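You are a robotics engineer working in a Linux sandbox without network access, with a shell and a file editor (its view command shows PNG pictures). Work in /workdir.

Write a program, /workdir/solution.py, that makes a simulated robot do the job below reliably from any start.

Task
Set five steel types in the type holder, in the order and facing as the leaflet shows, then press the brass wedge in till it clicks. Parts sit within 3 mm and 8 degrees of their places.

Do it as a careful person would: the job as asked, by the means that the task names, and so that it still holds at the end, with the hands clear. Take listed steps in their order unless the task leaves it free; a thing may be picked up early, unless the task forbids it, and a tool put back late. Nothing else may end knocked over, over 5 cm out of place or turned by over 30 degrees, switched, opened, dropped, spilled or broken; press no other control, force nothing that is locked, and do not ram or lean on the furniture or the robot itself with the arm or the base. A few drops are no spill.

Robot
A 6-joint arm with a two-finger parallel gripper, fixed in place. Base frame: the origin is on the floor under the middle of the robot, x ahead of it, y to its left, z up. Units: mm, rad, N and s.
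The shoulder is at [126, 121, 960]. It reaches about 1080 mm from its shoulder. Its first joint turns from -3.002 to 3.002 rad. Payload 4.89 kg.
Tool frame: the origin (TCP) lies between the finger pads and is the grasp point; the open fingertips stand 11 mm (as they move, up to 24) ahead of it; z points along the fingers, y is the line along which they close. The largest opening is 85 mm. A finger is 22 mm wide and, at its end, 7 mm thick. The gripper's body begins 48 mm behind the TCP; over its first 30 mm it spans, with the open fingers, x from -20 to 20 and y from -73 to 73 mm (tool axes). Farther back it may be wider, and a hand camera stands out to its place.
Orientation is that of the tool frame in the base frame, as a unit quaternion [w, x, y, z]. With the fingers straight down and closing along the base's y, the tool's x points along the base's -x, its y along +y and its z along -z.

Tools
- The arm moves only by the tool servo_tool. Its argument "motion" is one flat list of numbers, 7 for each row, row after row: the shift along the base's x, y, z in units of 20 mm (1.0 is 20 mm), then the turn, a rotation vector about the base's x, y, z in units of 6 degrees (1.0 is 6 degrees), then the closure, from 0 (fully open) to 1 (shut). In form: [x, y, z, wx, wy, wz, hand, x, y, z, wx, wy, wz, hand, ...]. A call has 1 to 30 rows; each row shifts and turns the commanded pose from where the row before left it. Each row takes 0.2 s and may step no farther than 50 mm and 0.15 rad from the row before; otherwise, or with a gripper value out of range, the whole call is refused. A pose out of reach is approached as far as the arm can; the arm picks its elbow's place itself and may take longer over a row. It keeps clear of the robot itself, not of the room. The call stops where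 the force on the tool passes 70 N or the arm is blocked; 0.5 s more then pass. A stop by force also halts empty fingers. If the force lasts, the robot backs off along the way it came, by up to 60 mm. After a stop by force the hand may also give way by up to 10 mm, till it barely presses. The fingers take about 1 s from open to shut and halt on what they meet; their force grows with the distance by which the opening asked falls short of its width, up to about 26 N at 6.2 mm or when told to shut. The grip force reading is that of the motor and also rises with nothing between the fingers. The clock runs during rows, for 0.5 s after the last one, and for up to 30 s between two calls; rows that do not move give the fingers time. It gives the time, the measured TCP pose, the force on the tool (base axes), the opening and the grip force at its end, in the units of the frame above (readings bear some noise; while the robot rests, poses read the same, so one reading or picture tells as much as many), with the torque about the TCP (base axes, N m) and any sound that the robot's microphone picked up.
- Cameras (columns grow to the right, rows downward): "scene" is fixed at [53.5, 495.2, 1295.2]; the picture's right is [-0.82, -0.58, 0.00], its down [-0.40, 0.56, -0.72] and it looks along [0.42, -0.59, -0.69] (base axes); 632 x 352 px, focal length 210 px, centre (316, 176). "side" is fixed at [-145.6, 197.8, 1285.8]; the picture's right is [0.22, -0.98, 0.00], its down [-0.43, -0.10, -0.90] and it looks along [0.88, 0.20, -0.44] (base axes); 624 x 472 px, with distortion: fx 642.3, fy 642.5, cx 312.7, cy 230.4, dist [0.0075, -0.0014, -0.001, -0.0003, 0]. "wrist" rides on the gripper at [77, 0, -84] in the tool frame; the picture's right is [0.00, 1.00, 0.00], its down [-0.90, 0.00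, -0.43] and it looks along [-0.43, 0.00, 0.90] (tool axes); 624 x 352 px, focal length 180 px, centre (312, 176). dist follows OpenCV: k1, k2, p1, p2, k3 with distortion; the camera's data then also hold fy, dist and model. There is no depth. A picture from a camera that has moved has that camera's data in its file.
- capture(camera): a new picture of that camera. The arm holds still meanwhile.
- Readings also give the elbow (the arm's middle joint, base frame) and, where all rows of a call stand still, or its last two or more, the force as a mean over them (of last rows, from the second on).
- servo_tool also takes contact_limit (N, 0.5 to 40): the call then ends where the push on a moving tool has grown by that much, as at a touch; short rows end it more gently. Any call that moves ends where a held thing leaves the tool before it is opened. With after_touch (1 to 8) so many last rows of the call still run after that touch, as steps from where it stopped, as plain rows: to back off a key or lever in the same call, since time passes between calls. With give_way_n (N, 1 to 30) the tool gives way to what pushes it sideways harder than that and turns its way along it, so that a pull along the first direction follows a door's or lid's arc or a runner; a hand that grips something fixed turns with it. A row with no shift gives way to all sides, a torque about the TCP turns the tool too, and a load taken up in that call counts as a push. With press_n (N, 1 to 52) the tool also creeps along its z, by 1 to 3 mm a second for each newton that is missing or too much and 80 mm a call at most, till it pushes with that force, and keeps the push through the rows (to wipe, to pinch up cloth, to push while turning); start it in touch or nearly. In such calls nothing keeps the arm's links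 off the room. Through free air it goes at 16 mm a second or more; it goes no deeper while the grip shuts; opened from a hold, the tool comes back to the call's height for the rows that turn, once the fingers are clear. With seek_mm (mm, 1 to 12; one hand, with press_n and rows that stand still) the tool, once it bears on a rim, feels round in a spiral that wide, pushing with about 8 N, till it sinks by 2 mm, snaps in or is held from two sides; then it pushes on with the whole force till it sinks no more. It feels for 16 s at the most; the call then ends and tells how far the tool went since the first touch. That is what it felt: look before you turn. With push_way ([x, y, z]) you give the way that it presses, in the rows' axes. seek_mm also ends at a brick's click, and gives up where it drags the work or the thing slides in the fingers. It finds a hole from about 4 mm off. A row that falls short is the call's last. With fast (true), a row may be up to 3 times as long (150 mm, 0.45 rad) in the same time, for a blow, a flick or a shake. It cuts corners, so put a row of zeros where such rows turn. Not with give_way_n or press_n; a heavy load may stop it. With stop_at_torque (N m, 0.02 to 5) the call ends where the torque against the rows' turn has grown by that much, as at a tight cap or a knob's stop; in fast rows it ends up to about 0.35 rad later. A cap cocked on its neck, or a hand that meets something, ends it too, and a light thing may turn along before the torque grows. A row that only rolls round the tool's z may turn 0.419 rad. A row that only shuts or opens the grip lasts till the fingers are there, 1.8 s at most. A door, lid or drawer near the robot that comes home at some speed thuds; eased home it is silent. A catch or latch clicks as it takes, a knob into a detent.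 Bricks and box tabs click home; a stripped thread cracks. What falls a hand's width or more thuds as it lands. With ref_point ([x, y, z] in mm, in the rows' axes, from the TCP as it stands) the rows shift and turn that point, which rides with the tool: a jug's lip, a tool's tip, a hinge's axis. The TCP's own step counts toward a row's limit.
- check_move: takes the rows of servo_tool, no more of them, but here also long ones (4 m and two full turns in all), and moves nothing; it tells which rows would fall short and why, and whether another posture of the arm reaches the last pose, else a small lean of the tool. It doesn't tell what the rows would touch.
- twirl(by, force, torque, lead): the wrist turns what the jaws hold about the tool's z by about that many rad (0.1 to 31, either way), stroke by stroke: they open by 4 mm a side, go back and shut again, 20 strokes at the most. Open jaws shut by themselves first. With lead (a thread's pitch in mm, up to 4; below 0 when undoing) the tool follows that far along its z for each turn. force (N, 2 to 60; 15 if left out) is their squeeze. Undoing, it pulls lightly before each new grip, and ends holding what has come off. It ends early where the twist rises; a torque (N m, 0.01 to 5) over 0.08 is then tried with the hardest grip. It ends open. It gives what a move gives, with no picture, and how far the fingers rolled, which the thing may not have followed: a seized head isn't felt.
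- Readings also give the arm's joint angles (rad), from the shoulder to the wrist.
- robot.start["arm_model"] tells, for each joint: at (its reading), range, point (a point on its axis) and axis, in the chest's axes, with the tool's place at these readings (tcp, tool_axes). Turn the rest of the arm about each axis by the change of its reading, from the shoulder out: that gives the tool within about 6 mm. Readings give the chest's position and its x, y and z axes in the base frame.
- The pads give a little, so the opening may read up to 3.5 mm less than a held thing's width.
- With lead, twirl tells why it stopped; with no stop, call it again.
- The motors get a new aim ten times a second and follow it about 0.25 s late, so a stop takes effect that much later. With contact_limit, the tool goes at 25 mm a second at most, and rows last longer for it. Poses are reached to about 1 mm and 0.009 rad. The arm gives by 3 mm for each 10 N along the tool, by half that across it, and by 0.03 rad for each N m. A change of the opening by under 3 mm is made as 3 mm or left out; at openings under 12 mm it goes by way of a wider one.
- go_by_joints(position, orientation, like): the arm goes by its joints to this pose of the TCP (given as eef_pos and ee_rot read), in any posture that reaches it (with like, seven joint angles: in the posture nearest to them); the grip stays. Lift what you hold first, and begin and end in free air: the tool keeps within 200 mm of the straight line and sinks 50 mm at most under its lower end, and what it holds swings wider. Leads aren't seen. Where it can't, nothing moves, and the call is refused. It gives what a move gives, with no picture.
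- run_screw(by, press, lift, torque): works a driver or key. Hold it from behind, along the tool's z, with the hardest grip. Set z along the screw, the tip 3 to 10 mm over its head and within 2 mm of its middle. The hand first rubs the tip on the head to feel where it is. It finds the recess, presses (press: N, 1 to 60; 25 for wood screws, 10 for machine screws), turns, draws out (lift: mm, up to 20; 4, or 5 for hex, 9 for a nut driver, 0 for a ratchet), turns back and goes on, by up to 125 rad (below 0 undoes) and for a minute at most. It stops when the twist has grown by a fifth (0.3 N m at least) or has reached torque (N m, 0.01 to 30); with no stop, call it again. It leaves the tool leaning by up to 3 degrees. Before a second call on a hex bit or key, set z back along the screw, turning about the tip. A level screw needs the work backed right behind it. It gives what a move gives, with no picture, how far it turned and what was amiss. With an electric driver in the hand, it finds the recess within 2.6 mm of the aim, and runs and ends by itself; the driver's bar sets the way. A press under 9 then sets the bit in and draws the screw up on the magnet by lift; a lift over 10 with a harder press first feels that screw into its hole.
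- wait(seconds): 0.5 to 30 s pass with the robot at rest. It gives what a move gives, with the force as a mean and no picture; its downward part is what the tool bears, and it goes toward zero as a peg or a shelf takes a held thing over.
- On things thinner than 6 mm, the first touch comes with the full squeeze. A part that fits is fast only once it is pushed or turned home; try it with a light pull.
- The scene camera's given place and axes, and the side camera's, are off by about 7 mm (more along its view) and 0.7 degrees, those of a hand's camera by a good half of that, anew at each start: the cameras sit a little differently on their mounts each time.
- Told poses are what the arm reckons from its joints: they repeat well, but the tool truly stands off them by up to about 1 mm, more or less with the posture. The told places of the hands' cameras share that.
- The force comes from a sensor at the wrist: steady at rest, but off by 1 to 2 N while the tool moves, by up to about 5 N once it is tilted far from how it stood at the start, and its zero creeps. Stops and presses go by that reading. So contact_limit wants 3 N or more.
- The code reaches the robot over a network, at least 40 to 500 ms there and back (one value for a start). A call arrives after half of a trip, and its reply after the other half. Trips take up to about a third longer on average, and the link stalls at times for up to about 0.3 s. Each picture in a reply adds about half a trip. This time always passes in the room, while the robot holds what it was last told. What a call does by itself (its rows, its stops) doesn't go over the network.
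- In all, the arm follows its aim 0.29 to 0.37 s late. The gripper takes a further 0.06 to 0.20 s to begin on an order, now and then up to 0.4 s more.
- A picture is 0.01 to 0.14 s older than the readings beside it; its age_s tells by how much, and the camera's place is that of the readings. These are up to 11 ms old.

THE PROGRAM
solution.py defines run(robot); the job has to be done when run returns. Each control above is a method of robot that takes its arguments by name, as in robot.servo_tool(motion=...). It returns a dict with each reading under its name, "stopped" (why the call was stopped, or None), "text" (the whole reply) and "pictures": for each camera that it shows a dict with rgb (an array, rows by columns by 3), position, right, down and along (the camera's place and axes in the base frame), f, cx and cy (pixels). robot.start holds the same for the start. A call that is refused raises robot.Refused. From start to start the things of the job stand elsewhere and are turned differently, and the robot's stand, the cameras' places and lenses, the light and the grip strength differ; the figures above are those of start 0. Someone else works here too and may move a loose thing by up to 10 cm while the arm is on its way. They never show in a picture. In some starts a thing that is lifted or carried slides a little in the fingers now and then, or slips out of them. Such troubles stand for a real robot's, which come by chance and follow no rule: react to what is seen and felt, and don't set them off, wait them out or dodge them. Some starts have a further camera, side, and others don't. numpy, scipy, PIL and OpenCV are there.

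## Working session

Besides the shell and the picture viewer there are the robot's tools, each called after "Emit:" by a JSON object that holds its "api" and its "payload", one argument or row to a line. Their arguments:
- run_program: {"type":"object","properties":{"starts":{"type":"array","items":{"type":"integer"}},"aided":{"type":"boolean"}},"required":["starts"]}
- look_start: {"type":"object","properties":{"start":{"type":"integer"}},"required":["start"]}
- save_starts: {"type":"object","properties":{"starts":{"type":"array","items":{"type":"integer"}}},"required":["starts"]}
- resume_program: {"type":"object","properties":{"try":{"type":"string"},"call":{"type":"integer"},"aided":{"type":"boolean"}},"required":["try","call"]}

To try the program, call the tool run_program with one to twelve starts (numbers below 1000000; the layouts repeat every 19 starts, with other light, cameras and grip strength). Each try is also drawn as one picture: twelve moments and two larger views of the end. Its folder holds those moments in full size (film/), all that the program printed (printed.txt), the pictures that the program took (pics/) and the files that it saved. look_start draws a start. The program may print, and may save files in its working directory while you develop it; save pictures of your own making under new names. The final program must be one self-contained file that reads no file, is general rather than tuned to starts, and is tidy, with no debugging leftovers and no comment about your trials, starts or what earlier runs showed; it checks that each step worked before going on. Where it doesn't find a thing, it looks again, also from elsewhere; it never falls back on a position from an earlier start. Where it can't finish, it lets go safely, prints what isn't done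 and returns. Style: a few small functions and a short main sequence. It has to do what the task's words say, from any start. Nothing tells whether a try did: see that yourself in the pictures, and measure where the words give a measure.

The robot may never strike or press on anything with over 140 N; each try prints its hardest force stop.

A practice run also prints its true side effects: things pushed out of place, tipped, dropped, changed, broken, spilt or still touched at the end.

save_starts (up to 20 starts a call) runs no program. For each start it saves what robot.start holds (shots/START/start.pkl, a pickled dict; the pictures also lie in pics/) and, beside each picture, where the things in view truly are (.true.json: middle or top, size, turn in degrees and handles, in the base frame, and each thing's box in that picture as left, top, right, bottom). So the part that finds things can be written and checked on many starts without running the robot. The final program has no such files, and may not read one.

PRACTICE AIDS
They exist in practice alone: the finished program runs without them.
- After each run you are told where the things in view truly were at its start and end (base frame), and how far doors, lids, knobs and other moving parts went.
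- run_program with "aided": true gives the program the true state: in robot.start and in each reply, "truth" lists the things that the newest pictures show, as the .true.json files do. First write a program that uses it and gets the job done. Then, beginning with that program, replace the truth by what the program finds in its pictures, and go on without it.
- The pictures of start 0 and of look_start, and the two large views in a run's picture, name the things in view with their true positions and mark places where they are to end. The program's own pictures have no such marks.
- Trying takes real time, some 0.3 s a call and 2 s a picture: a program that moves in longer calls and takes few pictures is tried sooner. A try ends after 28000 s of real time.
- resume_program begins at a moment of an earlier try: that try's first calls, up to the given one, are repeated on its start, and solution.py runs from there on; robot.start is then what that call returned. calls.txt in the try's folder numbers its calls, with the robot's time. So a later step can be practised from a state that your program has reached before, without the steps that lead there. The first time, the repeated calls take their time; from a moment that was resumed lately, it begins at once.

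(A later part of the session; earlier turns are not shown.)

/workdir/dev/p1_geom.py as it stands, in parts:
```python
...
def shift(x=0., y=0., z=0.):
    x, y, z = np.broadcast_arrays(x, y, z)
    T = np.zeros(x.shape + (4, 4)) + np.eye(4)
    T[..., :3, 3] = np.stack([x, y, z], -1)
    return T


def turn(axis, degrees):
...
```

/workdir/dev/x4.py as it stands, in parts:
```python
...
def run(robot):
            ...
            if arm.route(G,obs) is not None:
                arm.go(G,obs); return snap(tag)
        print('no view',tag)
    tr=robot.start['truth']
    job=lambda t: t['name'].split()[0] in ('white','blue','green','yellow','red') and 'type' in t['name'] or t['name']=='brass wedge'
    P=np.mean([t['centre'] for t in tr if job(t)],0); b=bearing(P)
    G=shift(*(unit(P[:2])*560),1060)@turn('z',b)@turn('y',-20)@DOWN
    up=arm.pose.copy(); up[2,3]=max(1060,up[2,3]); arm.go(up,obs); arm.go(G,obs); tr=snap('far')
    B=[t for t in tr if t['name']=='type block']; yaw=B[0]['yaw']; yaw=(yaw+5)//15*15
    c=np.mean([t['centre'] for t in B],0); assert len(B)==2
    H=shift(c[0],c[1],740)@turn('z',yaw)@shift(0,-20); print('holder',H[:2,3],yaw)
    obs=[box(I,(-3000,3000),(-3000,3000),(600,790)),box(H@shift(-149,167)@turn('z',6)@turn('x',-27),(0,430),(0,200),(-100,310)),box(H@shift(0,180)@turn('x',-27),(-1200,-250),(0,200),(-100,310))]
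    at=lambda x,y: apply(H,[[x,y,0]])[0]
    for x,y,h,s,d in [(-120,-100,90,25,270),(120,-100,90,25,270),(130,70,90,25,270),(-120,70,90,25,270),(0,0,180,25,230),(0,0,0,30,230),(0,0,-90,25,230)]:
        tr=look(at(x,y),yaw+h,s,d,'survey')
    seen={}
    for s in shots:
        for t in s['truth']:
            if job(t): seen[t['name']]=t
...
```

Emit:
{"api": "run_program", "payload": {
  "starts": [4,10],
  "aided": true
}}

```text
start 4: the program crashed; ended at 4 s after 3 calls; force stops 0; side effects: none; picture: runs/007_start4/film.png
truly, at the start (base frame, mm): white steel type middle [581.0, 470.0, 747.0], turned -95.0 degrees; blue steel type middle [719.0, 437.0, 772.0], turned -146.0 degrees; green steel type middle [631.0, 353.0, 764.0], turned 110.0 degrees; yellow steel type middle [638.0, 548.0, 764.0], turned 149.0 degrees; red steel type middle [676.0, 293.0, 764.0], turned -14.0 degrees; brass wedge middle [594.0, 526.0, 747.0], turned -92.0 degrees; purple steel type middle [503.0, 447.0, 770.0], turned 0.0 degrees; bearing roller middle [371.0, 373.0, 756.0], turned 0.0 degrees; bearing roller middle [371.0, 413.0, 756.0], turned 0.0 degrees; bearing roller middle [371.0, 333.0, 756.0], turned 0.0 degrees; type block middle [525.0, 423.0, 751.0], turned 0.0 degrees; bearing roller middle [329.0, 373.0, 756.0], turned 0.0 degrees; bearing roller middle [329.0, 413.0, 756.0], turned 0.0 degrees; bearing roller middle [329.0, 333.0, 756.0], turned 0.0 degrees; roller block middle [350.0, 373.0, 746.0], turned 0.0 degrees; black end plate middle [335.0, 493.0, 744.0], turned 180.0 degrees
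truly, at the end (base frame, mm): white steel type middle [581.0, 470.0, 747.0], turned -95.0 degrees; blue steel type middle [719.0, 437.0, 772.0], turned -146.0 degrees; green steel type middle [631.0, 353.0, 764.0], turned 110.0 degrees; yellow steel type middle [638.0, 548.0, 764.0], turned 149.0 degrees; red steel type middle [676.0, 293.0, 764.0], turned -14.0 degrees; brass wedge middle [594.0, 526.0, 747.0], turned -92.0 degrees; bearing roller middle [371.0, 333.0, 756.0], turned 0.0 degrees; purple steel type middle [503.0, 447.0, 770.0], turned 0.0 degrees; bearing roller middle [371.0, 373.0, 756.0], turned 0.0 degrees; bearing roller middle [371.0, 413.0, 756.0], turned 0.0 degrees; bearing roller middle [329.0, 333.0, 756.0], turned 0.0 degrees; type block middle [525.0, 423.0, 751.0], turned 0.0 degrees; bearing roller middle [329.0, 373.0, 756.0], turned 0.0 degrees; roller block middle [350.0, 373.0, 746.0], turned 0.0 degrees; bearing roller middle [329.0, 413.0, 756.0], turned 0.0 degrees; black end plate middle [335.0, 493.0, 744.0], turned 180.0 degrees
Traceback (most recent call last):
  File "solution.py", line 294, in run
    c=np.mean([t['centre'] for t in B],0); assert len(B)==2
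                                                  ^^^^^^^^^
AssertionError

start 10: the program crashed; ended at 5 s after 3 calls; force stops 0; side effects: none; picture: runs/007_start10/film.png
truly, at the start (base frame, mm): white steel type middle [488.0, -602.0, 764.0], turned -69.0 degrees; blue steel type middle [372.0, -647.0, 772.0], turned 130.0 degrees; green steel type middle [437.0, -669.0, 772.0], turned -94.0 degrees; yellow steel type middle [346.0, -803.0, 764.0], turned 39.0 degrees; red steel type middle [264.0, -748.0, 764.0], turned -130.0 degrees; brass wedge middle [546.0, -628.0, 747.0], turned -44.0 degrees; bearing roller middle [333.0, -371.0, 756.0], turned -90.0 degrees; bearing roller middle [333.0, -329.0, 756.0], turned -90.0 degrees; bearing roller middle [373.0, -371.0, 756.0], turned -90.0 degrees; purple steel type middle [447.0, -503.0, 770.0], turned -90.0 degrees; roller block middle [373.0, -350.0, 746.0], turned -90.0 degrees; bearing roller middle [413.0, -371.0, 756.0], turned -90.0 degrees; type block middle [423.0, -525.0, 751.0], turned -90.0 degrees; bearing roller middle [413.0, -329.0, 756.0], turned -90.0 degrees
truly, at the end (base frame, mm): white steel type middle [488.0, -602.0, 764.0], turned -69.0 degrees; blue steel type middle [372.0, -647.0, 772.0], turned 130.0 degrees; green steel type middle [437.0, -669.0, 772.0], turned -94.0 degrees; yellow steel type middle [346.0, -803.0, 764.0], turned 39.0 degrees; red steel type middle [264.0, -748.0, 764.0], turned -130.0 degrees; brass wedge middle [546.0, -628.0, 747.0], turned -44.0 degrees; bearing roller middle [333.0, -371.0, 756.0], turned -90.0 degrees; purple steel type middle [447.0, -503.0, 770.0], turned -90.0 degrees; bearing roller middle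 [373.0, -371.0, 756.0], turned -90.0 degrees; type block middle [423.0, -525.0, 751.0], turned -90.0 degrees; bearing roller middle [413.0, -371.0, 756.0], turned -90.0 degrees; bearing roller middle [373.0, -329.0, 756.0], turned -90.0 degrees; roller block middle [373.0, -350.0, 746.0], turned -90.0 degrees; bearing roller middle [413.0, -329.0, 756.0], turned -90.0 degrees; black end plate middle [493.0, -335.0, 744.0], turned 90.0 degrees
Traceback (most recent call last):
  File "solution.py", line 294, in run
    c=np.mean([t['centre'] for t in B],0); assert len(B)==2
                                                  ^^^^^^^^^
AssertionError
```

```bash
cd /workdir/dev; python3 - <<'E'
s=open('x4.py').read()
a=s.index("    B=[t for t in tr if t['name']=='type block']"); b=s.index("; print('holder'")
s=s[:a]+"""    B=[t for t in tr+robot.start['truth'] if t['name']=='purple steel type'][0]; yaw=(B['yaw']+5)//15*15; c=B['centre']
    H=shift(c[0],c[1],740)@turn('z',yaw)@shift(177,-44)"""+s[b:]
open('x4.py','w').write(s)
E
cat p1_geom.py p2_arm.py x4.py > ../solution.py
```

```text
(no output)
```

Emit:
{"api": "run_program", "payload": {
  "starts": [4,10],
  "aided": true
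}}

```text
start 4: the program ran to its end; ended at 79 s after 41 calls; force stops 0; side effects: none; picture: runs/008_start4/film.png
truly, at the start (base frame, mm): white steel type middle [581.0, 470.0, 747.0], turned -95.0 degrees; blue steel type middle [719.0, 437.0, 772.0], turned -146.0 degrees; green steel type middle [631.0, 353.0, 764.0], turned 110.0 degrees; yellow steel type middle [638.0, 548.0, 764.0], turned 149.0 degrees; red steel type middle [676.0, 293.0, 764.0], turned -14.0 degrees; brass wedge middle [594.0, 526.0, 747.0], turned -92.0 degrees; purple steel type middle [503.0, 447.0, 770.0], turned 0.0 degrees; bearing roller middle [371.0, 373.0, 756.0], turned 0.0 degrees; bearing roller middle [371.0, 413.0, 756.0], turned 0.0 degrees; bearing roller middle [371.0, 333.0, 756.0], turned 0.0 degrees; type block middle [525.0, 423.0, 751.0], turned 0.0 degrees; bearing roller middle [329.0, 373.0, 756.0], turned 0.0 degrees; bearing roller middle [329.0, 413.0, 756.0], turned 0.0 degrees; bearing roller middle [329.0, 333.0, 756.0], turned 0.0 degrees; roller block middle [350.0, 373.0, 746.0], turned 0.0 degrees; black end plate middle [335.0, 493.0, 744.0], turned 180.0 degrees
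truly, at the end (base frame, mm): white steel type middle [581.0, 470.0, 747.0], turned -95.0 degrees; blue steel type middle [719.0, 437.0, 772.0], turned -146.0 degrees; green steel type middle [631.0, 353.0, 764.0], turned 110.0 degrees; yellow steel type middle [638.0, 548.0, 764.0], turned 149.0 degrees; red steel type middle [676.0, 293.0, 764.0], turned -14.0 degrees; brass wedge middle [594.0, 526.0, 747.0], turned -92.0 degrees; wedge block middle [730.0, 508.0, 752.0], turned 0.0 degrees; leaflet middle [658.0, 723.0, 873.0], turned 5.0 degrees; purple steel type middle [503.0, 447.0, 770.0], turned 0.0 degrees; type block middle [525.0, 423.0, 751.0], turned 0.0 degrees; type block middle [835.0, 423.0, 751.0], turned 0.0 degrees; pink steel type middle [857.0, 447.0, 770.0], turned -90.0 degrees; orange steel type middle [857.0, 399.0, 770.0], turned 0.0 degrees; bearing roller middle [371.0, 413.0, 756.0], turned 0.0 degrees; black end plate middle [335.0, 493.0, 744.0], turned 180.0 degrees; bearing roller middle [371.0, 373.0, 756.0], turned 0.0 degrees
holder [680. 403.] 0.0

start 10: the program ran to its end; ended at 81 s after 41 calls; force stops 0; side effects: none; picture: runs/008_start10/film.png
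truly, at the start (base frame, mm): white steel type middle [488.0, -602.0, 764.0], turned -69.0 degrees; blue steel type middle [372.0, -647.0, 772.0], turned 130.0 degrees; green steel type middle [437.0, -669.0, 772.0], turned -94.0 degrees; yellow steel type middle [346.0, -803.0, 764.0], turned 39.0 degrees; red steel type middle [264.0, -748.0, 764.0], turned -130.0 degrees; brass wedge middle [546.0, -628.0, 747.0], turned -44.0 degrees; bearing roller middle [333.0, -371.0, 756.0], turned -90.0 degrees; bearing roller middle [333.0, -329.0, 756.0], turned -90.0 degrees; bearing roller middle [373.0, -371.0, 756.0], turned -90.0 degrees; purple steel type middle [447.0, -503.0, 770.0], turned -90.0 degrees; roller block middle [373.0, -350.0, 746.0], turned -90.0 degrees; bearing roller middle [413.0, -371.0, 756.0], turned -90.0 degrees; type block middle [423.0, -525.0, 751.0], turned -90.0 degrees; bearing roller middle [413.0, -329.0, 756.0], turned -90.0 degrees
truly, at the end (base frame, mm): white steel type middle [488.0, -602.0, 764.0], turned -69.0 degrees; blue steel type middle [372.0, -647.0, 772.0], turned 130.0 degrees; green steel type middle [437.0, -669.0, 772.0], turned -94.0 degrees; yellow steel type middle [346.0, -803.0, 764.0], turned 39.0 degrees; red steel type middle [264.0, -748.0, 764.0], turned -130.0 degrees; brass wedge middle [546.0, -628.0, 747.0], turned -44.0 degrees; wedge block middle [508.0, -730.0, 752.0], turned -90.0 degrees; leaflet middle [712.0, -748.0, 873.0], turned -93.0 degrees; purple steel type middle [447.0, -503.0, 770.0], turned -90.0 degrees; type block middle [423.0, -525.0, 751.0], turned -90.0 degrees; pink steel type middle [447.0, -857.0, 770.0], turned 180.0 degrees; type block middle [423.0, -835.0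, 751.0], turned -90.0 degrees; orange steel type middle [399.0, -857.0, 770.0], turned -90.0 degrees; bearing roller middle [413.0, -371.0, 756.0], turned -90.0 degrees; black end plate middle [493.0, -335.0, 744.0], turned 90.0 degrees; bearing roller middle [373.0, -371.0, 756.0], turned -90.0 degrees
holder [ 403. -680.] -90.0
```

Emit:
{"api": "run_program", "payload": {
  "starts": [0,1,3,5,7,8,9,13,14,15,2001,777777],
  "aided": true
}}

```text
start 0: the program ran to its end; ended at 80 s after 41 calls; force stops 0; side effects: none; picture: runs/009_start0/film.png
truly, at the start (base frame, mm): white steel type middle [541.0, 253.0, 764.0], turned 21.0 degrees; blue steel type middle [655.0, 433.0, 772.0], turned -26.0 degrees; green steel type middle [438.0, 405.0, 764.0], turned 149.0 degrees; yellow steel type middle [662.0, 309.0, 764.0], turned -10.0 degrees; red steel type middle [742.0, 282.0, 764.0], turned -158.0 degrees; brass wedge middle [608.0, 317.0, 747.0], turned -13.0 degrees
truly, at the end (base frame, mm): white steel type middle [541.0, 253.0, 764.0], turned 21.0 degrees; blue steel type middle [655.0, 433.0, 772.0], turned -26.0 degrees; green steel type middle [438.0, 405.0, 764.0], turned 149.0 degrees; yellow steel type middle [662.0, 309.0, 764.0], turned -10.0 degrees; red steel type middle [742.0, 282.0, 764.0], turned -158.0 degrees; brass wedge middle [608.0, 317.0, 747.0], turned -13.0 degrees; type block middle [525.0, 423.0, 751.0], turned 0.0 degrees; purple steel type middle [503.0, 447.0, 770.0], turned 0.0 degrees; wedge block middle [730.0, 508.0, 752.0], turned 0.0 degrees; type block middle [835.0, 423.0, 751.0], turned 0.0 degrees; orange steel type middle [857.0, 399.0, 770.0], turned 0.0 degrees;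 pink steel type middle [857.0, 447.0, 770.0], turned -90.0 degrees; bearing roller middle [371.0, 333.0, 756.0], turned 0.0 degrees; bearing roller middle [371.0, 373.0, 756.0], turned 0.0 degrees; bearing roller middle [371.0, 413.0, 756.0], turned 0.0 degrees; roller block middle [350.0, 373.0, 746.0], turned 0.0 degrees
holder [680. 403.] 0.0

start 1: the program ran to its end; ended at 79 s after 41 calls; force stops 0; side effects: none; picture: runs/009_start1/film.png
truly, at the start (base frame, mm): white steel type middle [808.0, 568.0, 764.0], turned 57.0 degrees; blue steel type middle [791.0, 369.0, 764.0], turned -136.0 degrees; green steel type middle [709.0, 336.0, 764.0], turned -170.0 degrees; yellow steel type middle [674.0, 422.0, 772.0], turned 104.0 degrees; red steel type middle [567.0, 549.0, 764.0], turned -46.0 degrees; brass wedge middle [695.0, 519.0, 747.0], turned -9.0 degrees; bearing roller middle [371.0, 383.0, 756.0], turned 0.0 degrees; type block middle [525.0, 473.0, 751.0], turned 0.0 degrees; purple steel type middle [503.0, 497.0, 770.0], turned 0.0 degrees; bearing roller middle [371.0, 423.0, 756.0], turned 0.0 degrees
truly, at the end (base frame, mm): white steel type middle [808.0, 568.0, 764.0], turned 57.0 degrees; blue steel type middle [791.0, 369.0, 764.0], turned -136.0 degrees; green steel type middle [709.0, 336.0, 764.0], turned -170.0 degrees; yellow steel type middle [674.0, 422.0, 772.0], turned 104.0 degrees; red steel type middle [567.0, 549.0, 764.0], turned -46.0 degrees; brass wedge middle [695.0, 519.0, 747.0], turned -9.0 degrees; wedge block middle [726.0, 551.0, 752.0], turned -4.0 degrees; leaflet middle [731.0, 733.0, 873.0], turned 6.0 degrees; type block middle [525.0, 473.0, 751.0], turned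 0.0 degrees; purple steel type middle [503.0, 497.0, 770.0], turned 0.0 degrees; type block middle [835.0, 473.0, 751.0], turned 0.0 degrees; pink steel type middle [857.0, 497.0, 770.0], turned -90.0 degrees; orange steel type middle [857.0, 449.0, 770.0], turned 0.0 degrees; bearing roller middle [371.0, 463.0, 756.0], turned 0.0 degrees; bearing roller middle [371.0, 423.0, 756.0], turned 0.0 degrees; black end plate middle [335.0, 543.0, 744.0], turned 180.0 degrees
holder [680. 453.] 0.0

start 3: the program ran to its end; ended at 79 s after 41 calls; force stops 0; side effects: none; picture: runs/009_start3/film.png
truly, at the start (base frame, mm): white steel type middle [568.0, 635.0, 764.0], turned -157.0 degrees; blue steel type middle [788.0, 647.0, 764.0], turned 177.0 degrees; green steel type middle [791.0, 406.0, 764.0], turned 85.0 degrees; yellow steel type middle [631.0, 618.0, 764.0], turned 176.0 degrees; red steel type middle [800.0, 353.0, 764.0], turned 11.0 degrees; brass wedge middle [704.0, 450.0, 750.0], turned -86.0 degrees; bearing roller middle [371.0, 433.0, 756.0], turned 0.0 degrees; bearing roller middle [329.0, 433.0, 756.0], turned 0.0 degrees; bearing roller middle [371.0, 473.0, 756.0], turned 0.0 degrees; type block middle [525.0, 523.0, 751.0], turned 0.0 degrees; roller block middle [350.0, 473.0, 746.0], turned 0.0 degrees; bearing roller middle [329.0, 473.0, 756.0], turned 0.0 degrees; purple steel type middle [503.0, 547.0, 770.0], turned 0.0 degrees; bearing roller middle [371.0, 513.0, 756.0], turned 0.0 degrees; bearing roller middle [329.0, 513.0, 756.0], turned 0.0 degrees
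truly, at the end (base frame, mm): white steel type middle [568.0, 635.0, 764.0], turned -157.0 degrees; blue steel type middle [788.0, 647.0, 764.0], turned 177.0 degrees; green steel type middle [791.0, 406.0, 764.0], turned 85.0 degrees; yellow steel type middle [631.0, 618.0, 764.0], turned 176.0 degrees; red steel type middle [800.0, 353.0, 764.0], turned 11.0 degrees; brass wedge middle [704.0, 450.0, 750.0], turned -86.0 degrees; type block middle [835.0, 523.0, 751.0], turned 0.0 degrees; orange steel type middle [857.0, 499.0, 770.0], turned 0.0 degrees; wedge block middle [730.0, 608.0, 752.0], turned 0.0 degrees; pink steel type middle [857.0, 547.0, 770.0], turned -90.0 degrees; type block middle [525.0, 523.0, 751.0], turned 0.0 degrees; purple steel type middle [503.0, 547.0, 770.0], turned 0.0 degrees; leaflet middle [676.0, 824.0, 873.0], turned -16.0 degrees; bearing roller middle [371.0, 473.0, 756.0], turned 0.0 degrees; bearing roller middle [371.0, 513.0, 756.0], turned 0.0 degrees; bearing roller middle [371.0, 433.0, 756.0], turned 0.0 degrees
holder [680. 503.] 0.0

start 5: the program ran to its end; ended at 77 s after 41 calls; force stops 0; side effects: none; picture: runs/009_start5/film.png
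truly, at the start (base frame, mm): white steel type middle [573.0, 233.0, 764.0], turned -64.0 degrees; blue steel type middle [654.0, 497.0, 764.0], turned 6.0 degrees; green steel type middle [541.0, 505.0, 764.0], turned -112.0 degrees; yellow steel type middle [776.0, 287.0, 764.0], turned 44.0 degrees; red steel type middle [442.0, 545.0, 764.0], turned -135.0 degrees; brass wedge middle [604.0, 538.0, 747.0], turned 15.0 degrees; leaflet middle [215.0, 677.0, 873.0], turned 0.0 degrees; brass cage middle [105.0, 448.0, 749.0], turned 10.0 degrees; bearing roller middle [329.0, 413.0, 756.0], turned 0.0 degrees; black end plate middle [335.0, 493.0, 744.0], turned 180.0 degrees; bearing roller middle [329.0, 373.0, 756.0], turned 0.0 degrees; bearing roller middle [371.0, 413.0, 756.0], turned 0.0 degrees; roller block middle [350.0, 373.0, 746.0], turned 0.0 degrees; flanged inner race middle [100.0, 348.0, 758.0], turned 0.0 degrees; bearing roller middle [371.0, 373.0, 756.0], turned 0.0 degrees; bearing roller middle [329.0, 333.0, 756.0], turned 0.0 degrees
truly, at the end (base frame, mm): white steel type middle [573.0, 233.0, 764.0], turned -64.0 degrees; blue steel type middle [654.0, 497.0, 764.0], turned 6.0 degrees; green steel type middle [541.0, 505.0, 764.0], turned -112.0 degrees; yellow steel type middle [776.0, 287.0, 764.0], turned 44.0 degrees; red steel type middle [442.0, 545.0, 764.0], turned -135.0 degrees; brass wedge middle [604.0, 538.0, 747.0], turned 15.0 degrees; wedge block middle [730.0, 508.0, 752.0], turned 0.0 degrees; leaflet middle [753.0, 678.0, 873.0], turned 1.0 degrees; purple steel type middle [503.0, 447.0, 770.0], turned 0.0 degrees; type block middle [525.0, 423.0, 751.0], turned 0.0 degrees; type block middle [835.0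, 423.0, 751.0], turned 0.0 degrees; pink steel type middle [857.0, 447.0, 770.0], turned -90.0 degrees; bearing roller middle [371.0, 413.0, 756.0], turned 0.0 degrees; black end plate middle [335.0, 493.0, 744.0], turned 180.0 degrees; orange steel type middle [857.0, 399.0, 770.0], turned 0.0 degrees; bearing roller middle [371.0, 373.0, 756.0], turned 0.0 degrees
holder [680. 403.] 0.0

start 7: the program ran to its end; ended at 76 s after 41 calls; force stops 0; side effects: none; picture: runs/009_start7/film.png
truly, at the start (base frame, mm): white steel type middle [637.0, 517.0, 747.0], turned 104.0 degrees; blue steel type middle [702.0, 380.0, 764.0], turned -160.0 degrees; green steel type middle [612.0, 588.0, 764.0], turned -156.0 degrees; yellow steel type middle [545.0, 308.0, 764.0], turned -177.0 degrees; red steel type middle [491.0, 556.0, 764.0], turned 99.0 degrees; brass wedge middle [441.0, 561.0, 747.0], turned -102.0 degrees; bearing roller middle [279.0, 463.0, 756.0], turned 0.0 degrees; bearing roller middle [279.0, 423.0, 756.0], turned 0.0 degrees; bearing roller middle [321.0, 463.0, 756.0], turned 0.0 degrees; bearing roller middle [279.0, 383.0, 756.0], turned 0.0 degrees; black end plate middle [285.0, 543.0, 744.0], turned 180.0 degrees; bearing roller middle [321.0, 423.0, 756.0], turned 0.0 degrees; leaflet middle [165.0, 727.0, 873.0], turned 0.0 degrees; roller block middle [300.0, 423.0, 746.0], turned 0.0 degrees; brass cage middle [55.0, 498.0, 749.0], turned 10.0 degrees; bearing roller middle [321.0, 383.0, 756.0], turned 0.0 degrees
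truly, at the end (base frame, mm): white steel type middle [637.0, 517.0, 747.0], turned 104.0 degrees; blue steel type middle [702.0, 380.0, 764.0], turned -160.0 degrees; green steel type middle [612.0, 588.0, 764.0], turned -156.0 degrees; yellow steel type middle [545.0, 308.0, 764.0], turned -177.0 degrees; red steel type middle [491.0, 556.0, 764.0], turned 99.0 degrees; brass wedge middle [441.0, 561.0, 747.0], turned -102.0 degrees; purple steel type middle [453.0, 497.0, 770.0], turned 0.0 degrees; type block middle [475.0, 473.0, 751.0], turned 0.0 degrees; black end plate middle [285.0, 543.0, 744.0], turned 180.0 degrees; bearing roller middle [321.0, 463.0, 756.0], turned 0.0 degrees; bearing roller middle [279.0, 463.0, 756.0], turned 0.0 degrees; bearing roller middle [321.0, 423.0, 756.0], turned 0.0 degrees; roller block middle [300.0, 423.0, 746.0], turned 0.0 degrees; bearing roller middle [279.0, 423.0, 756.0], turned 0.0 degrees; bearing roller middle [321.0, 383.0, 756.0], turned 0.0 degrees; bearing roller middle [279.0, 383.0, 756.0], turned 0.0 degrees
holder [630. 453.] 0.0

start 8: the program ran to its end; ended at 80 s after 41 calls; force stops 0; side effects: none; picture: runs/009_start8/film.png
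truly, at the start (base frame, mm): white steel type middle [802.0, 294.0, 764.0], turned -141.0 degrees; blue steel type middle [637.0, 175.0, 764.0], turned 119.0 degrees; green steel type middle [670.0, 320.0, 764.0], turned 2.0 degrees; yellow steel type middle [633.0, 399.0, 764.0], turned 157.0 degrees; red steel type middle [580.0, 196.0, 764.0], turned -156.0 degrees; brass wedge middle [691.0, 379.0, 747.0], turned 31.0 degrees; bearing roller middle [327.0, 498.0, 756.0], turned -45.0 degrees; bearing roller middle [356.0, 468.0, 756.0], turned -45.0 degrees; bearing roller middle [355.0, 526.0, 756.0], turned -45.0 degrees; bearing roller middle [385.0, 496.0, 756.0], turned -45.0 degrees; roller block middle [370.0, 511.0, 746.0], turned -45.0 degrees; bearing roller middle [383.0, 554.0, 756.0], turned -45.0 degrees; bearing roller middle [413.0, 525.0, 756.0], turned -45.0 degrees; purple steel type middle [530.0, 455.0, 770.0], turned -45.0 degrees; black end plate middle [444.0, 607.0, 744.0], turned 135.0 degrees; type block middle [529.0, 423.0, 751.0], turned -45.0 degrees
truly, at the end (base frame, mm): white steel type middle [802.0, 294.0, 764.0], turned -141.0 degrees; blue steel type middle [637.0, 175.0, 764.0], turned 119.0 degrees; green steel type middle [670.0, 320.0, 764.0], turned 2.0 degrees; yellow steel type middle [633.0, 399.0, 764.0], turned 157.0 degrees; red steel type middle [580.0, 196.0, 764.0], turned -156.0 degrees; brass wedge middle [691.0, 379.0, 747.0], turned 31.0 degrees; wedge block middle [734.0, 338.0, 752.0], turned -45.0 degrees; leaflet middle [864.0, 450.0, 873.0], turned -48.0 degrees; purple steel type middle [530.0, 455.0, 770.0], turned -45.0 degrees; type block middle [529.0, 423.0, 751.0], turned -45.0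 degrees; type block middle [748.0, 204.0, 751.0], turned -45.0 degrees; pink steel type middle [781.0, 205.0, 770.0], turned -135.0 degrees; orange steel type middle [747.0, 171.0, 770.0], turned -45.0 degrees; bearing roller middle [413.0, 525.0, 756.0], turned -45.0 degrees; black end plate middle [444.0, 607.0, 744.0], turned 135.0 degrees; bearing roller middle [385.0, 496.0, 756.0], turned -45.0 degrees
holder [624.0452019  298.72940136] -45.0

start 9: the program ran to its end; ended at 75 s after 41 calls; force stops 0; side effects: none; picture: runs/009_start9/film.png
truly, at the start (base frame, mm): white steel type middle [614.0, 496.0, 764.0], turned 119.0 degrees; blue steel type middle [674.0, 496.0, 764.0], turned -68.0 degrees; green steel type middle [623.0, 305.0, 764.0], turned -5.0 degrees; yellow steel type middle [872.0, 319.0, 764.0], turned 6.0 degrees; red steel type middle [442.0, 393.0, 764.0], turned -6.0 degrees; brass wedge middle [899.0, 508.0, 747.0], turned 90.0 degrees; bearing roller middle [371.0, 333.0, 756.0], turned 0.0 degrees; type block middle [525.0, 423.0, 751.0], turned 0.0 degrees; bearing roller middle [329.0, 333.0, 756.0], turned 0.0 degrees; bearing roller middle [371.0, 373.0, 756.0], turned 0.0 degrees; purple steel type middle [503.0, 447.0, 770.0], turned 0.0 degrees; roller block middle [350.0, 373.0, 746.0], turned 0.0 degrees; bearing roller middle [329.0, 373.0, 756.0], turned 0.0 degrees; bearing roller middle [371.0, 413.0, 756.0], turned 0.0 degrees; bearing roller middle [329.0, 413.0, 756.0], turned 0.0 degrees
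truly, at the end (base frame, mm): white steel type middle [614.0, 496.0, 764.0], turned 119.0 degrees; blue steel type middle [674.0, 496.0, 764.0], turned -68.0 degrees; green steel type middle [623.0, 305.0, 764.0], turned -5.0 degrees; yellow steel type middle [872.0, 319.0, 764.0], turned 6.0 degrees; red steel type middle [442.0, 393.0, 764.0], turned -6.0 degrees; brass wedge middle [899.0, 508.0, 747.0], turned 90.0 degrees; pink steel type middle [857.0, 447.0, 770.0], turned -90.0 degrees; orange steel type middle [857.0, 399.0, 770.0], turned 0.0 degrees; type block middle [835.0, 423.0, 751.0], turned 0.0 degrees; wedge block middle [730.0, 508.0, 752.0], turned 0.0 degrees; leaflet middle [680.0, 704.0, 873.0], turned 13.0 degrees; type block middle [525.0, 423.0, 751.0], turned 0.0 degrees; purple steel type middle [503.0, 447.0, 770.0], turned 0.0 degrees
holder [680. 403.] 0.0

start 13: the program ran to its end; ended at 94 s after 41 calls; force stops 0; side effects: none; picture: runs/009_start13/film.png
truly, at the start (base frame, mm): white steel type middle [574.0, 655.0, 764.0], turned 176.0 degrees; blue steel type middle [810.0, 682.0, 764.0], turned -21.0 degrees; green steel type middle [628.0, 651.0, 764.0], turned 158.0 degrees; yellow steel type middle [761.0, 489.0, 764.0], turned 120.0 degrees; red steel type middle [706.0, 480.0, 764.0], turned -51.0 degrees; brass wedge middle [508.0, 671.0, 747.0], turned -166.0 degrees; steel tyre middle [20.0, 553.0, 752.0], turned 0.0 degrees; flanged inner race middle [100.0, 498.0, 758.0], turned 0.0 degrees; brass cage middle [105.0, 598.0, 749.0], turned 10.0 degrees; bearing roller middle [329.0, 483.0, 756.0], turned 0.0 degrees; bearing roller middle [329.0, 523.0, 756.0], turned 0.0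 degrees
truly, at the end (base frame, mm): white steel type middle [574.0, 655.0, 764.0], turned 176.0 degrees; blue steel type middle [810.0, 682.0, 764.0], turned -21.0 degrees; green steel type middle [628.0, 651.0, 764.0], turned 158.0 degrees; yellow steel type middle [761.0, 489.0, 764.0], turned 120.0 degrees; red steel type middle [706.0, 480.0, 764.0], turned -51.0 degrees; brass wedge middle [508.0, 671.0, 747.0], turned -166.0 degrees; purple steel type middle [503.0, 597.0, 770.0], turned 0.0 degrees; type block middle [525.0, 573.0, 751.0], turned 0.0 degrees; leaflet middle [704.0, 829.0, 873.0], turned 1.0 degrees; black end plate middle [335.0, 643.0, 744.0], turned 180.0 degrees; wedge block middle [730.0, 658.0, 752.0], turned 0.0 degrees; bearing roller middle [371.0, 563.0, 756.0], turned 0.0 degrees; bearing roller middle [371.0, 523.0, 756.0], turned 0.0 degrees; bearing roller middle [329.0, 563.0, 756.0], turned 0.0 degrees; roller block middle [350.0, 523.0, 746.0], turned 0.0 degrees; bearing roller middle [329.0, 523.0, 756.0], turned 0.0 degrees
holder [680. 553.] 0.0

start 14: the program ran to its end; ended at 94 s after 41 calls; force stops 0; side effects: none; picture: runs/009_start14/film.png
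truly, at the start (base frame, mm): white steel type middle [491.0, 385.0, 764.0], turned 105.0 degrees; blue steel type middle [708.0, 368.0, 764.0], turned -72.0 degrees; green steel type middle [460.0, 563.0, 764.0], turned 50.0 degrees; yellow steel type middle [616.0, 552.0, 764.0], turned 152.0 degrees; red steel type middle [694.0, 381.0, 747.0], turned 58.0 degrees; brass wedge middle [574.0, 349.0, 747.0], turned -43.0 degrees; purple steel type middle [453.0, 497.0, 770.0], turned 0.0 degrees; bearing roller middle [321.0, 383.0, 756.0], turned 0.0 degrees; bearing roller middle [321.0, 423.0, 756.0], turned 0.0 degrees; type block middle [475.0, 473.0, 751.0], turned 0.0 degrees; bearing roller middle [321.0, 463.0, 756.0], turned 0.0 degrees; bearing roller middle [279.0, 383.0, 756.0], turned 0.0 degrees; roller block middle [300.0, 423.0, 746.0], turned 0.0 degrees; bearing roller middle [279.0, 423.0, 756.0], turned 0.0 degrees; bearing roller middle [279.0, 463.0, 756.0], turned 0.0 degrees; black end plate middle [285.0, 543.0, 744.0], turned 180.0 degrees
truly, at the end (base frame, mm): white steel type middle [491.0, 385.0, 764.0], turned 105.0 degrees; blue steel type middle [708.0, 368.0, 764.0], turned -72.0 degrees; green steel type middle [460.0, 563.0, 764.0], turned 50.0 degrees; yellow steel type middle [616.0, 552.0, 764.0], turned 152.0 degrees; red steel type middle [694.0, 381.0, 747.0], turned 58.0 degrees; brass wedge middle [574.0, 349.0, 747.0], turned -43.0 degrees; type block middle [475.0, 473.0, 751.0], turned 0.0 degrees; purple steel type middle [453.0, 497.0, 770.0], turned 0.0 degrees; wedge block middle [680.0, 558.0, 752.0], turned 0.0 degrees; type block middle [785.0, 473.0, 751.0], turned 0.0 degrees; orange steel type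 middle [807.0, 449.0, 770.0], turned 0.0 degrees; bearing roller middle [321.0, 383.0, 756.0], turned 0.0 degrees; bearing roller middle [321.0, 423.0, 756.0], turned 0.0 degrees; pink steel type middle [807.0, 497.0, 770.0], turned -90.0 degrees; bearing roller middle [321.0, 463.0, 756.0], turned 0.0 degrees; roller block middle [300.0, 423.0, 746.0], turned 0.0 degrees
holder [630. 453.] 0.0

start 15: the program ran to its end; ended at 96 s after 42 calls; force stops 0; side effects: none; picture: runs/009_start15/film.png
truly, at the start (base frame, mm): white steel type middle [610.0, 311.0, 764.0], turned -155.0 degrees; blue steel type middle [917.0, 500.0, 764.0], turned -143.0 degrees; green steel type middle [678.0, 502.0, 764.0], turned 18.0 degrees; yellow steel type middle [814.0, 251.0, 764.0], turned 66.0 degrees; red steel type middle [717.0, 498.0, 764.0], turned -102.0 degrees; brass wedge middle [749.0, 283.0, 747.0], turned 75.0 degrees; bearing roller middle [379.0, 373.0, 756.0], turned 0.0 degrees; bearing roller middle [379.0, 333.0, 756.0], turned 0.0 degrees; bearing roller middle [379.0, 413.0, 756.0], turned 0.0 degrees; bearing roller middle [421.0, 373.0, 756.0], turned 0.0 degrees; bearing roller middle [421.0, 333.0, 756.0], turned 0.0 degrees; roller block middle [400.0, 373.0, 746.0], turned 0.0 degrees; bearing roller middle [421.0, 413.0, 756.0], turned 0.0 degrees; flanged inner race middle [150.0, 348.0, 758.0], turned 0.0 degrees; brass cage middle [155.0, 448.0, 749.0], turned 10.0 degrees; black end plate middle [385.0, 493.0, 744.0], turned 180.0 degrees
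truly, at the end (base frame, mm): white steel type middle [610.0, 311.0, 764.0], turned -155.0 degrees; blue steel type middle [917.0, 500.0, 764.0], turned -143.0 degrees; green steel type middle [678.0, 502.0, 764.0], turned 18.0 degrees; yellow steel type middle [814.0, 251.0, 764.0], turned 66.0 degrees; red steel type middle [717.0, 498.0, 764.0], turned -102.0 degrees; brass wedge middle [749.0, 283.0, 747.0], turned 75.0 degrees; orange steel type middle [907.0, 399.0, 770.0], turned 0.0 degrees; type block middle [885.0, 423.0, 751.0], turned 0.0 degrees; pink steel type middle [907.0, 447.0, 770.0], turned -90.0 degrees; wedge block middle [780.0, 508.0, 752.0], turned 0.0 degrees; type block middle [575.0, 423.0, 751.0], turned 0.0 degrees; purple steel type middle [553.0, 447.0, 770.0], turned 0.0 degrees; bearing roller middle [421.0, 333.0, 756.0], turned 0.0 degrees; leaflet middle [816.0, 682.0, 873.0], turned -10.0 degrees; bearing roller middle [421.0, 373.0, 756.0], turned 0.0 degrees; bearing roller middle [421.0, 413.0, 756.0], turned 0.0 degrees
holder [730. 403.] 0.0

start 2001: the program ran to its end; ended at 83 s after 41 calls; force stops 0; side effects: none; picture: runs/009_start2001/film.png
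truly, at the start (base frame, mm): white steel type middle [805.0, 419.0, 772.0], turned 77.0 degrees; blue steel type middle [691.0, 529.0, 764.0], turned 100.0 degrees; green steel type middle [743.0, 568.0, 764.0], turned 96.0 degrees; yellow steel type middle [750.0, 614.0, 764.0], turned -14.0 degrees; red steel type middle [777.0, 359.0, 764.0], turned 21.0 degrees; brass wedge middle [588.0, 345.0, 747.0], turned -117.0 degrees; flanged inner race middle [200.0, 398.0, 758.0], turned 0.0 degrees; brass cage middle [205.0, 498.0, 749.0], turned 10.0 degrees; steel tyre middle [120.0, 453.0, 752.0], turned 0.0 degrees; bearing roller middle [429.0, 423.0, 756.0], turned 0.0 degrees; bearing roller middle [429.0, 383.0, 756.0], turned 0.0 degrees; bearing roller middle [429.0, 463.0, 756.0], turned 0.0 degrees; roller block middle [450.0, 423.0, 746.0], turned 0.0 degrees; bearing roller middle [471.0, 423.0, 756.0], turned 0.0 degrees; bearing roller middle [471.0, 383.0, 756.0], turned 0.0 degrees; bearing roller middle [471.0, 463.0, 756.0], turned 0.0 degrees
truly, at the end (base frame, mm): white steel type middle [805.0, 419.0, 772.0], turned 77.0 degrees; blue steel type middle [691.0, 529.0, 764.0], turned 100.0 degrees; green steel type middle [743.0, 568.0, 764.0], turned 96.0 degrees; yellow steel type middle [750.0, 614.0, 764.0], turned -14.0 degrees; red steel type middle [777.0, 359.0, 764.0], turned 21.0 degrees; brass wedge middle [588.0, 345.0, 747.0], turned -117.0 degrees; bearing roller middle [471.0, 383.0, 756.0], turned 0.0 degrees; type block middle [625.0, 473.0, 751.0], turned 0.0 degrees; purple steel type middle [603.0, 497.0, 770.0], turned 0.0 degrees; bearing roller middle [471.0, 423.0, 756.0], turned 0.0 degrees; bearing roller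 middle [471.0, 463.0, 756.0], turned 0.0 degrees; roller block middle [450.0, 423.0, 746.0], turned 0.0 degrees; bearing roller middle [429.0, 383.0, 756.0], turned 0.0 degrees; bearing roller middle [429.0, 423.0, 756.0], turned 0.0 degrees; bearing roller middle [429.0, 463.0, 756.0], turned 0.0 degrees; black end plate middle [435.0, 543.0, 744.0], turned 180.0 degrees
holder [780. 453.] 0.0

start 777777: the program ran to its end; ended at 90 s after 41 calls; force stops 0; side effects: none; picture: runs/009_start777777/film.png
truly, at the start (base frame, mm): white steel type middle [652.0, 456.0, 764.0], turned 47.0 degrees; blue steel type middle [617.0, 426.0, 764.0], turned -42.0 degrees; green steel type middle [605.0, 690.0, 764.0], turned -141.0 degrees; yellow steel type middle [779.0, 473.0, 764.0], turned -143.0 degrees; red steel type middle [652.0, 635.0, 764.0], turned -132.0 degrees; brass wedge middle [535.0, 679.0, 747.0], turned -74.0 degrees
truly, at the end (base frame, mm): white steel type middle [652.0, 456.0, 764.0], turned 47.0 degrees; blue steel type middle [617.0, 426.0, 764.0], turned -42.0 degrees; green steel type middle [605.0, 690.0, 764.0], turned -141.0 degrees; yellow steel type middle [779.0, 473.0, 764.0], turned -143.0 degrees; red steel type middle [652.0, 635.0, 764.0], turned -132.0 degrees; brass wedge middle [535.0, 679.0, 747.0], turned -74.0 degrees; purple steel type middle [553.0, 597.0, 770.0], turned 0.0 degrees; type block middle [575.0, 573.0, 751.0], turned 0.0 degrees; black end plate middle [385.0, 643.0, 744.0], turned 180.0 degrees; bearing roller middle [421.0, 563.0, 756.0], turned 0.0 degrees; leaflet middle [736.0, 842.0, 873.0], turned -7.0 degrees; bearing roller middle [379.0, 563.0, 756.0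], turned 0.0 degrees; bearing roller middle [421.0, 523.0, 756.0], turned 0.0 degrees; wedge block middle [780.0, 658.0, 752.0], turned 0.0 degrees; roller block middle [400.0, 523.0, 746.0], turned 0.0 degrees; bearing roller middle [379.0, 523.0, 756.0], turned 0.0 degrees
holder [730. 553.] 0.0
```

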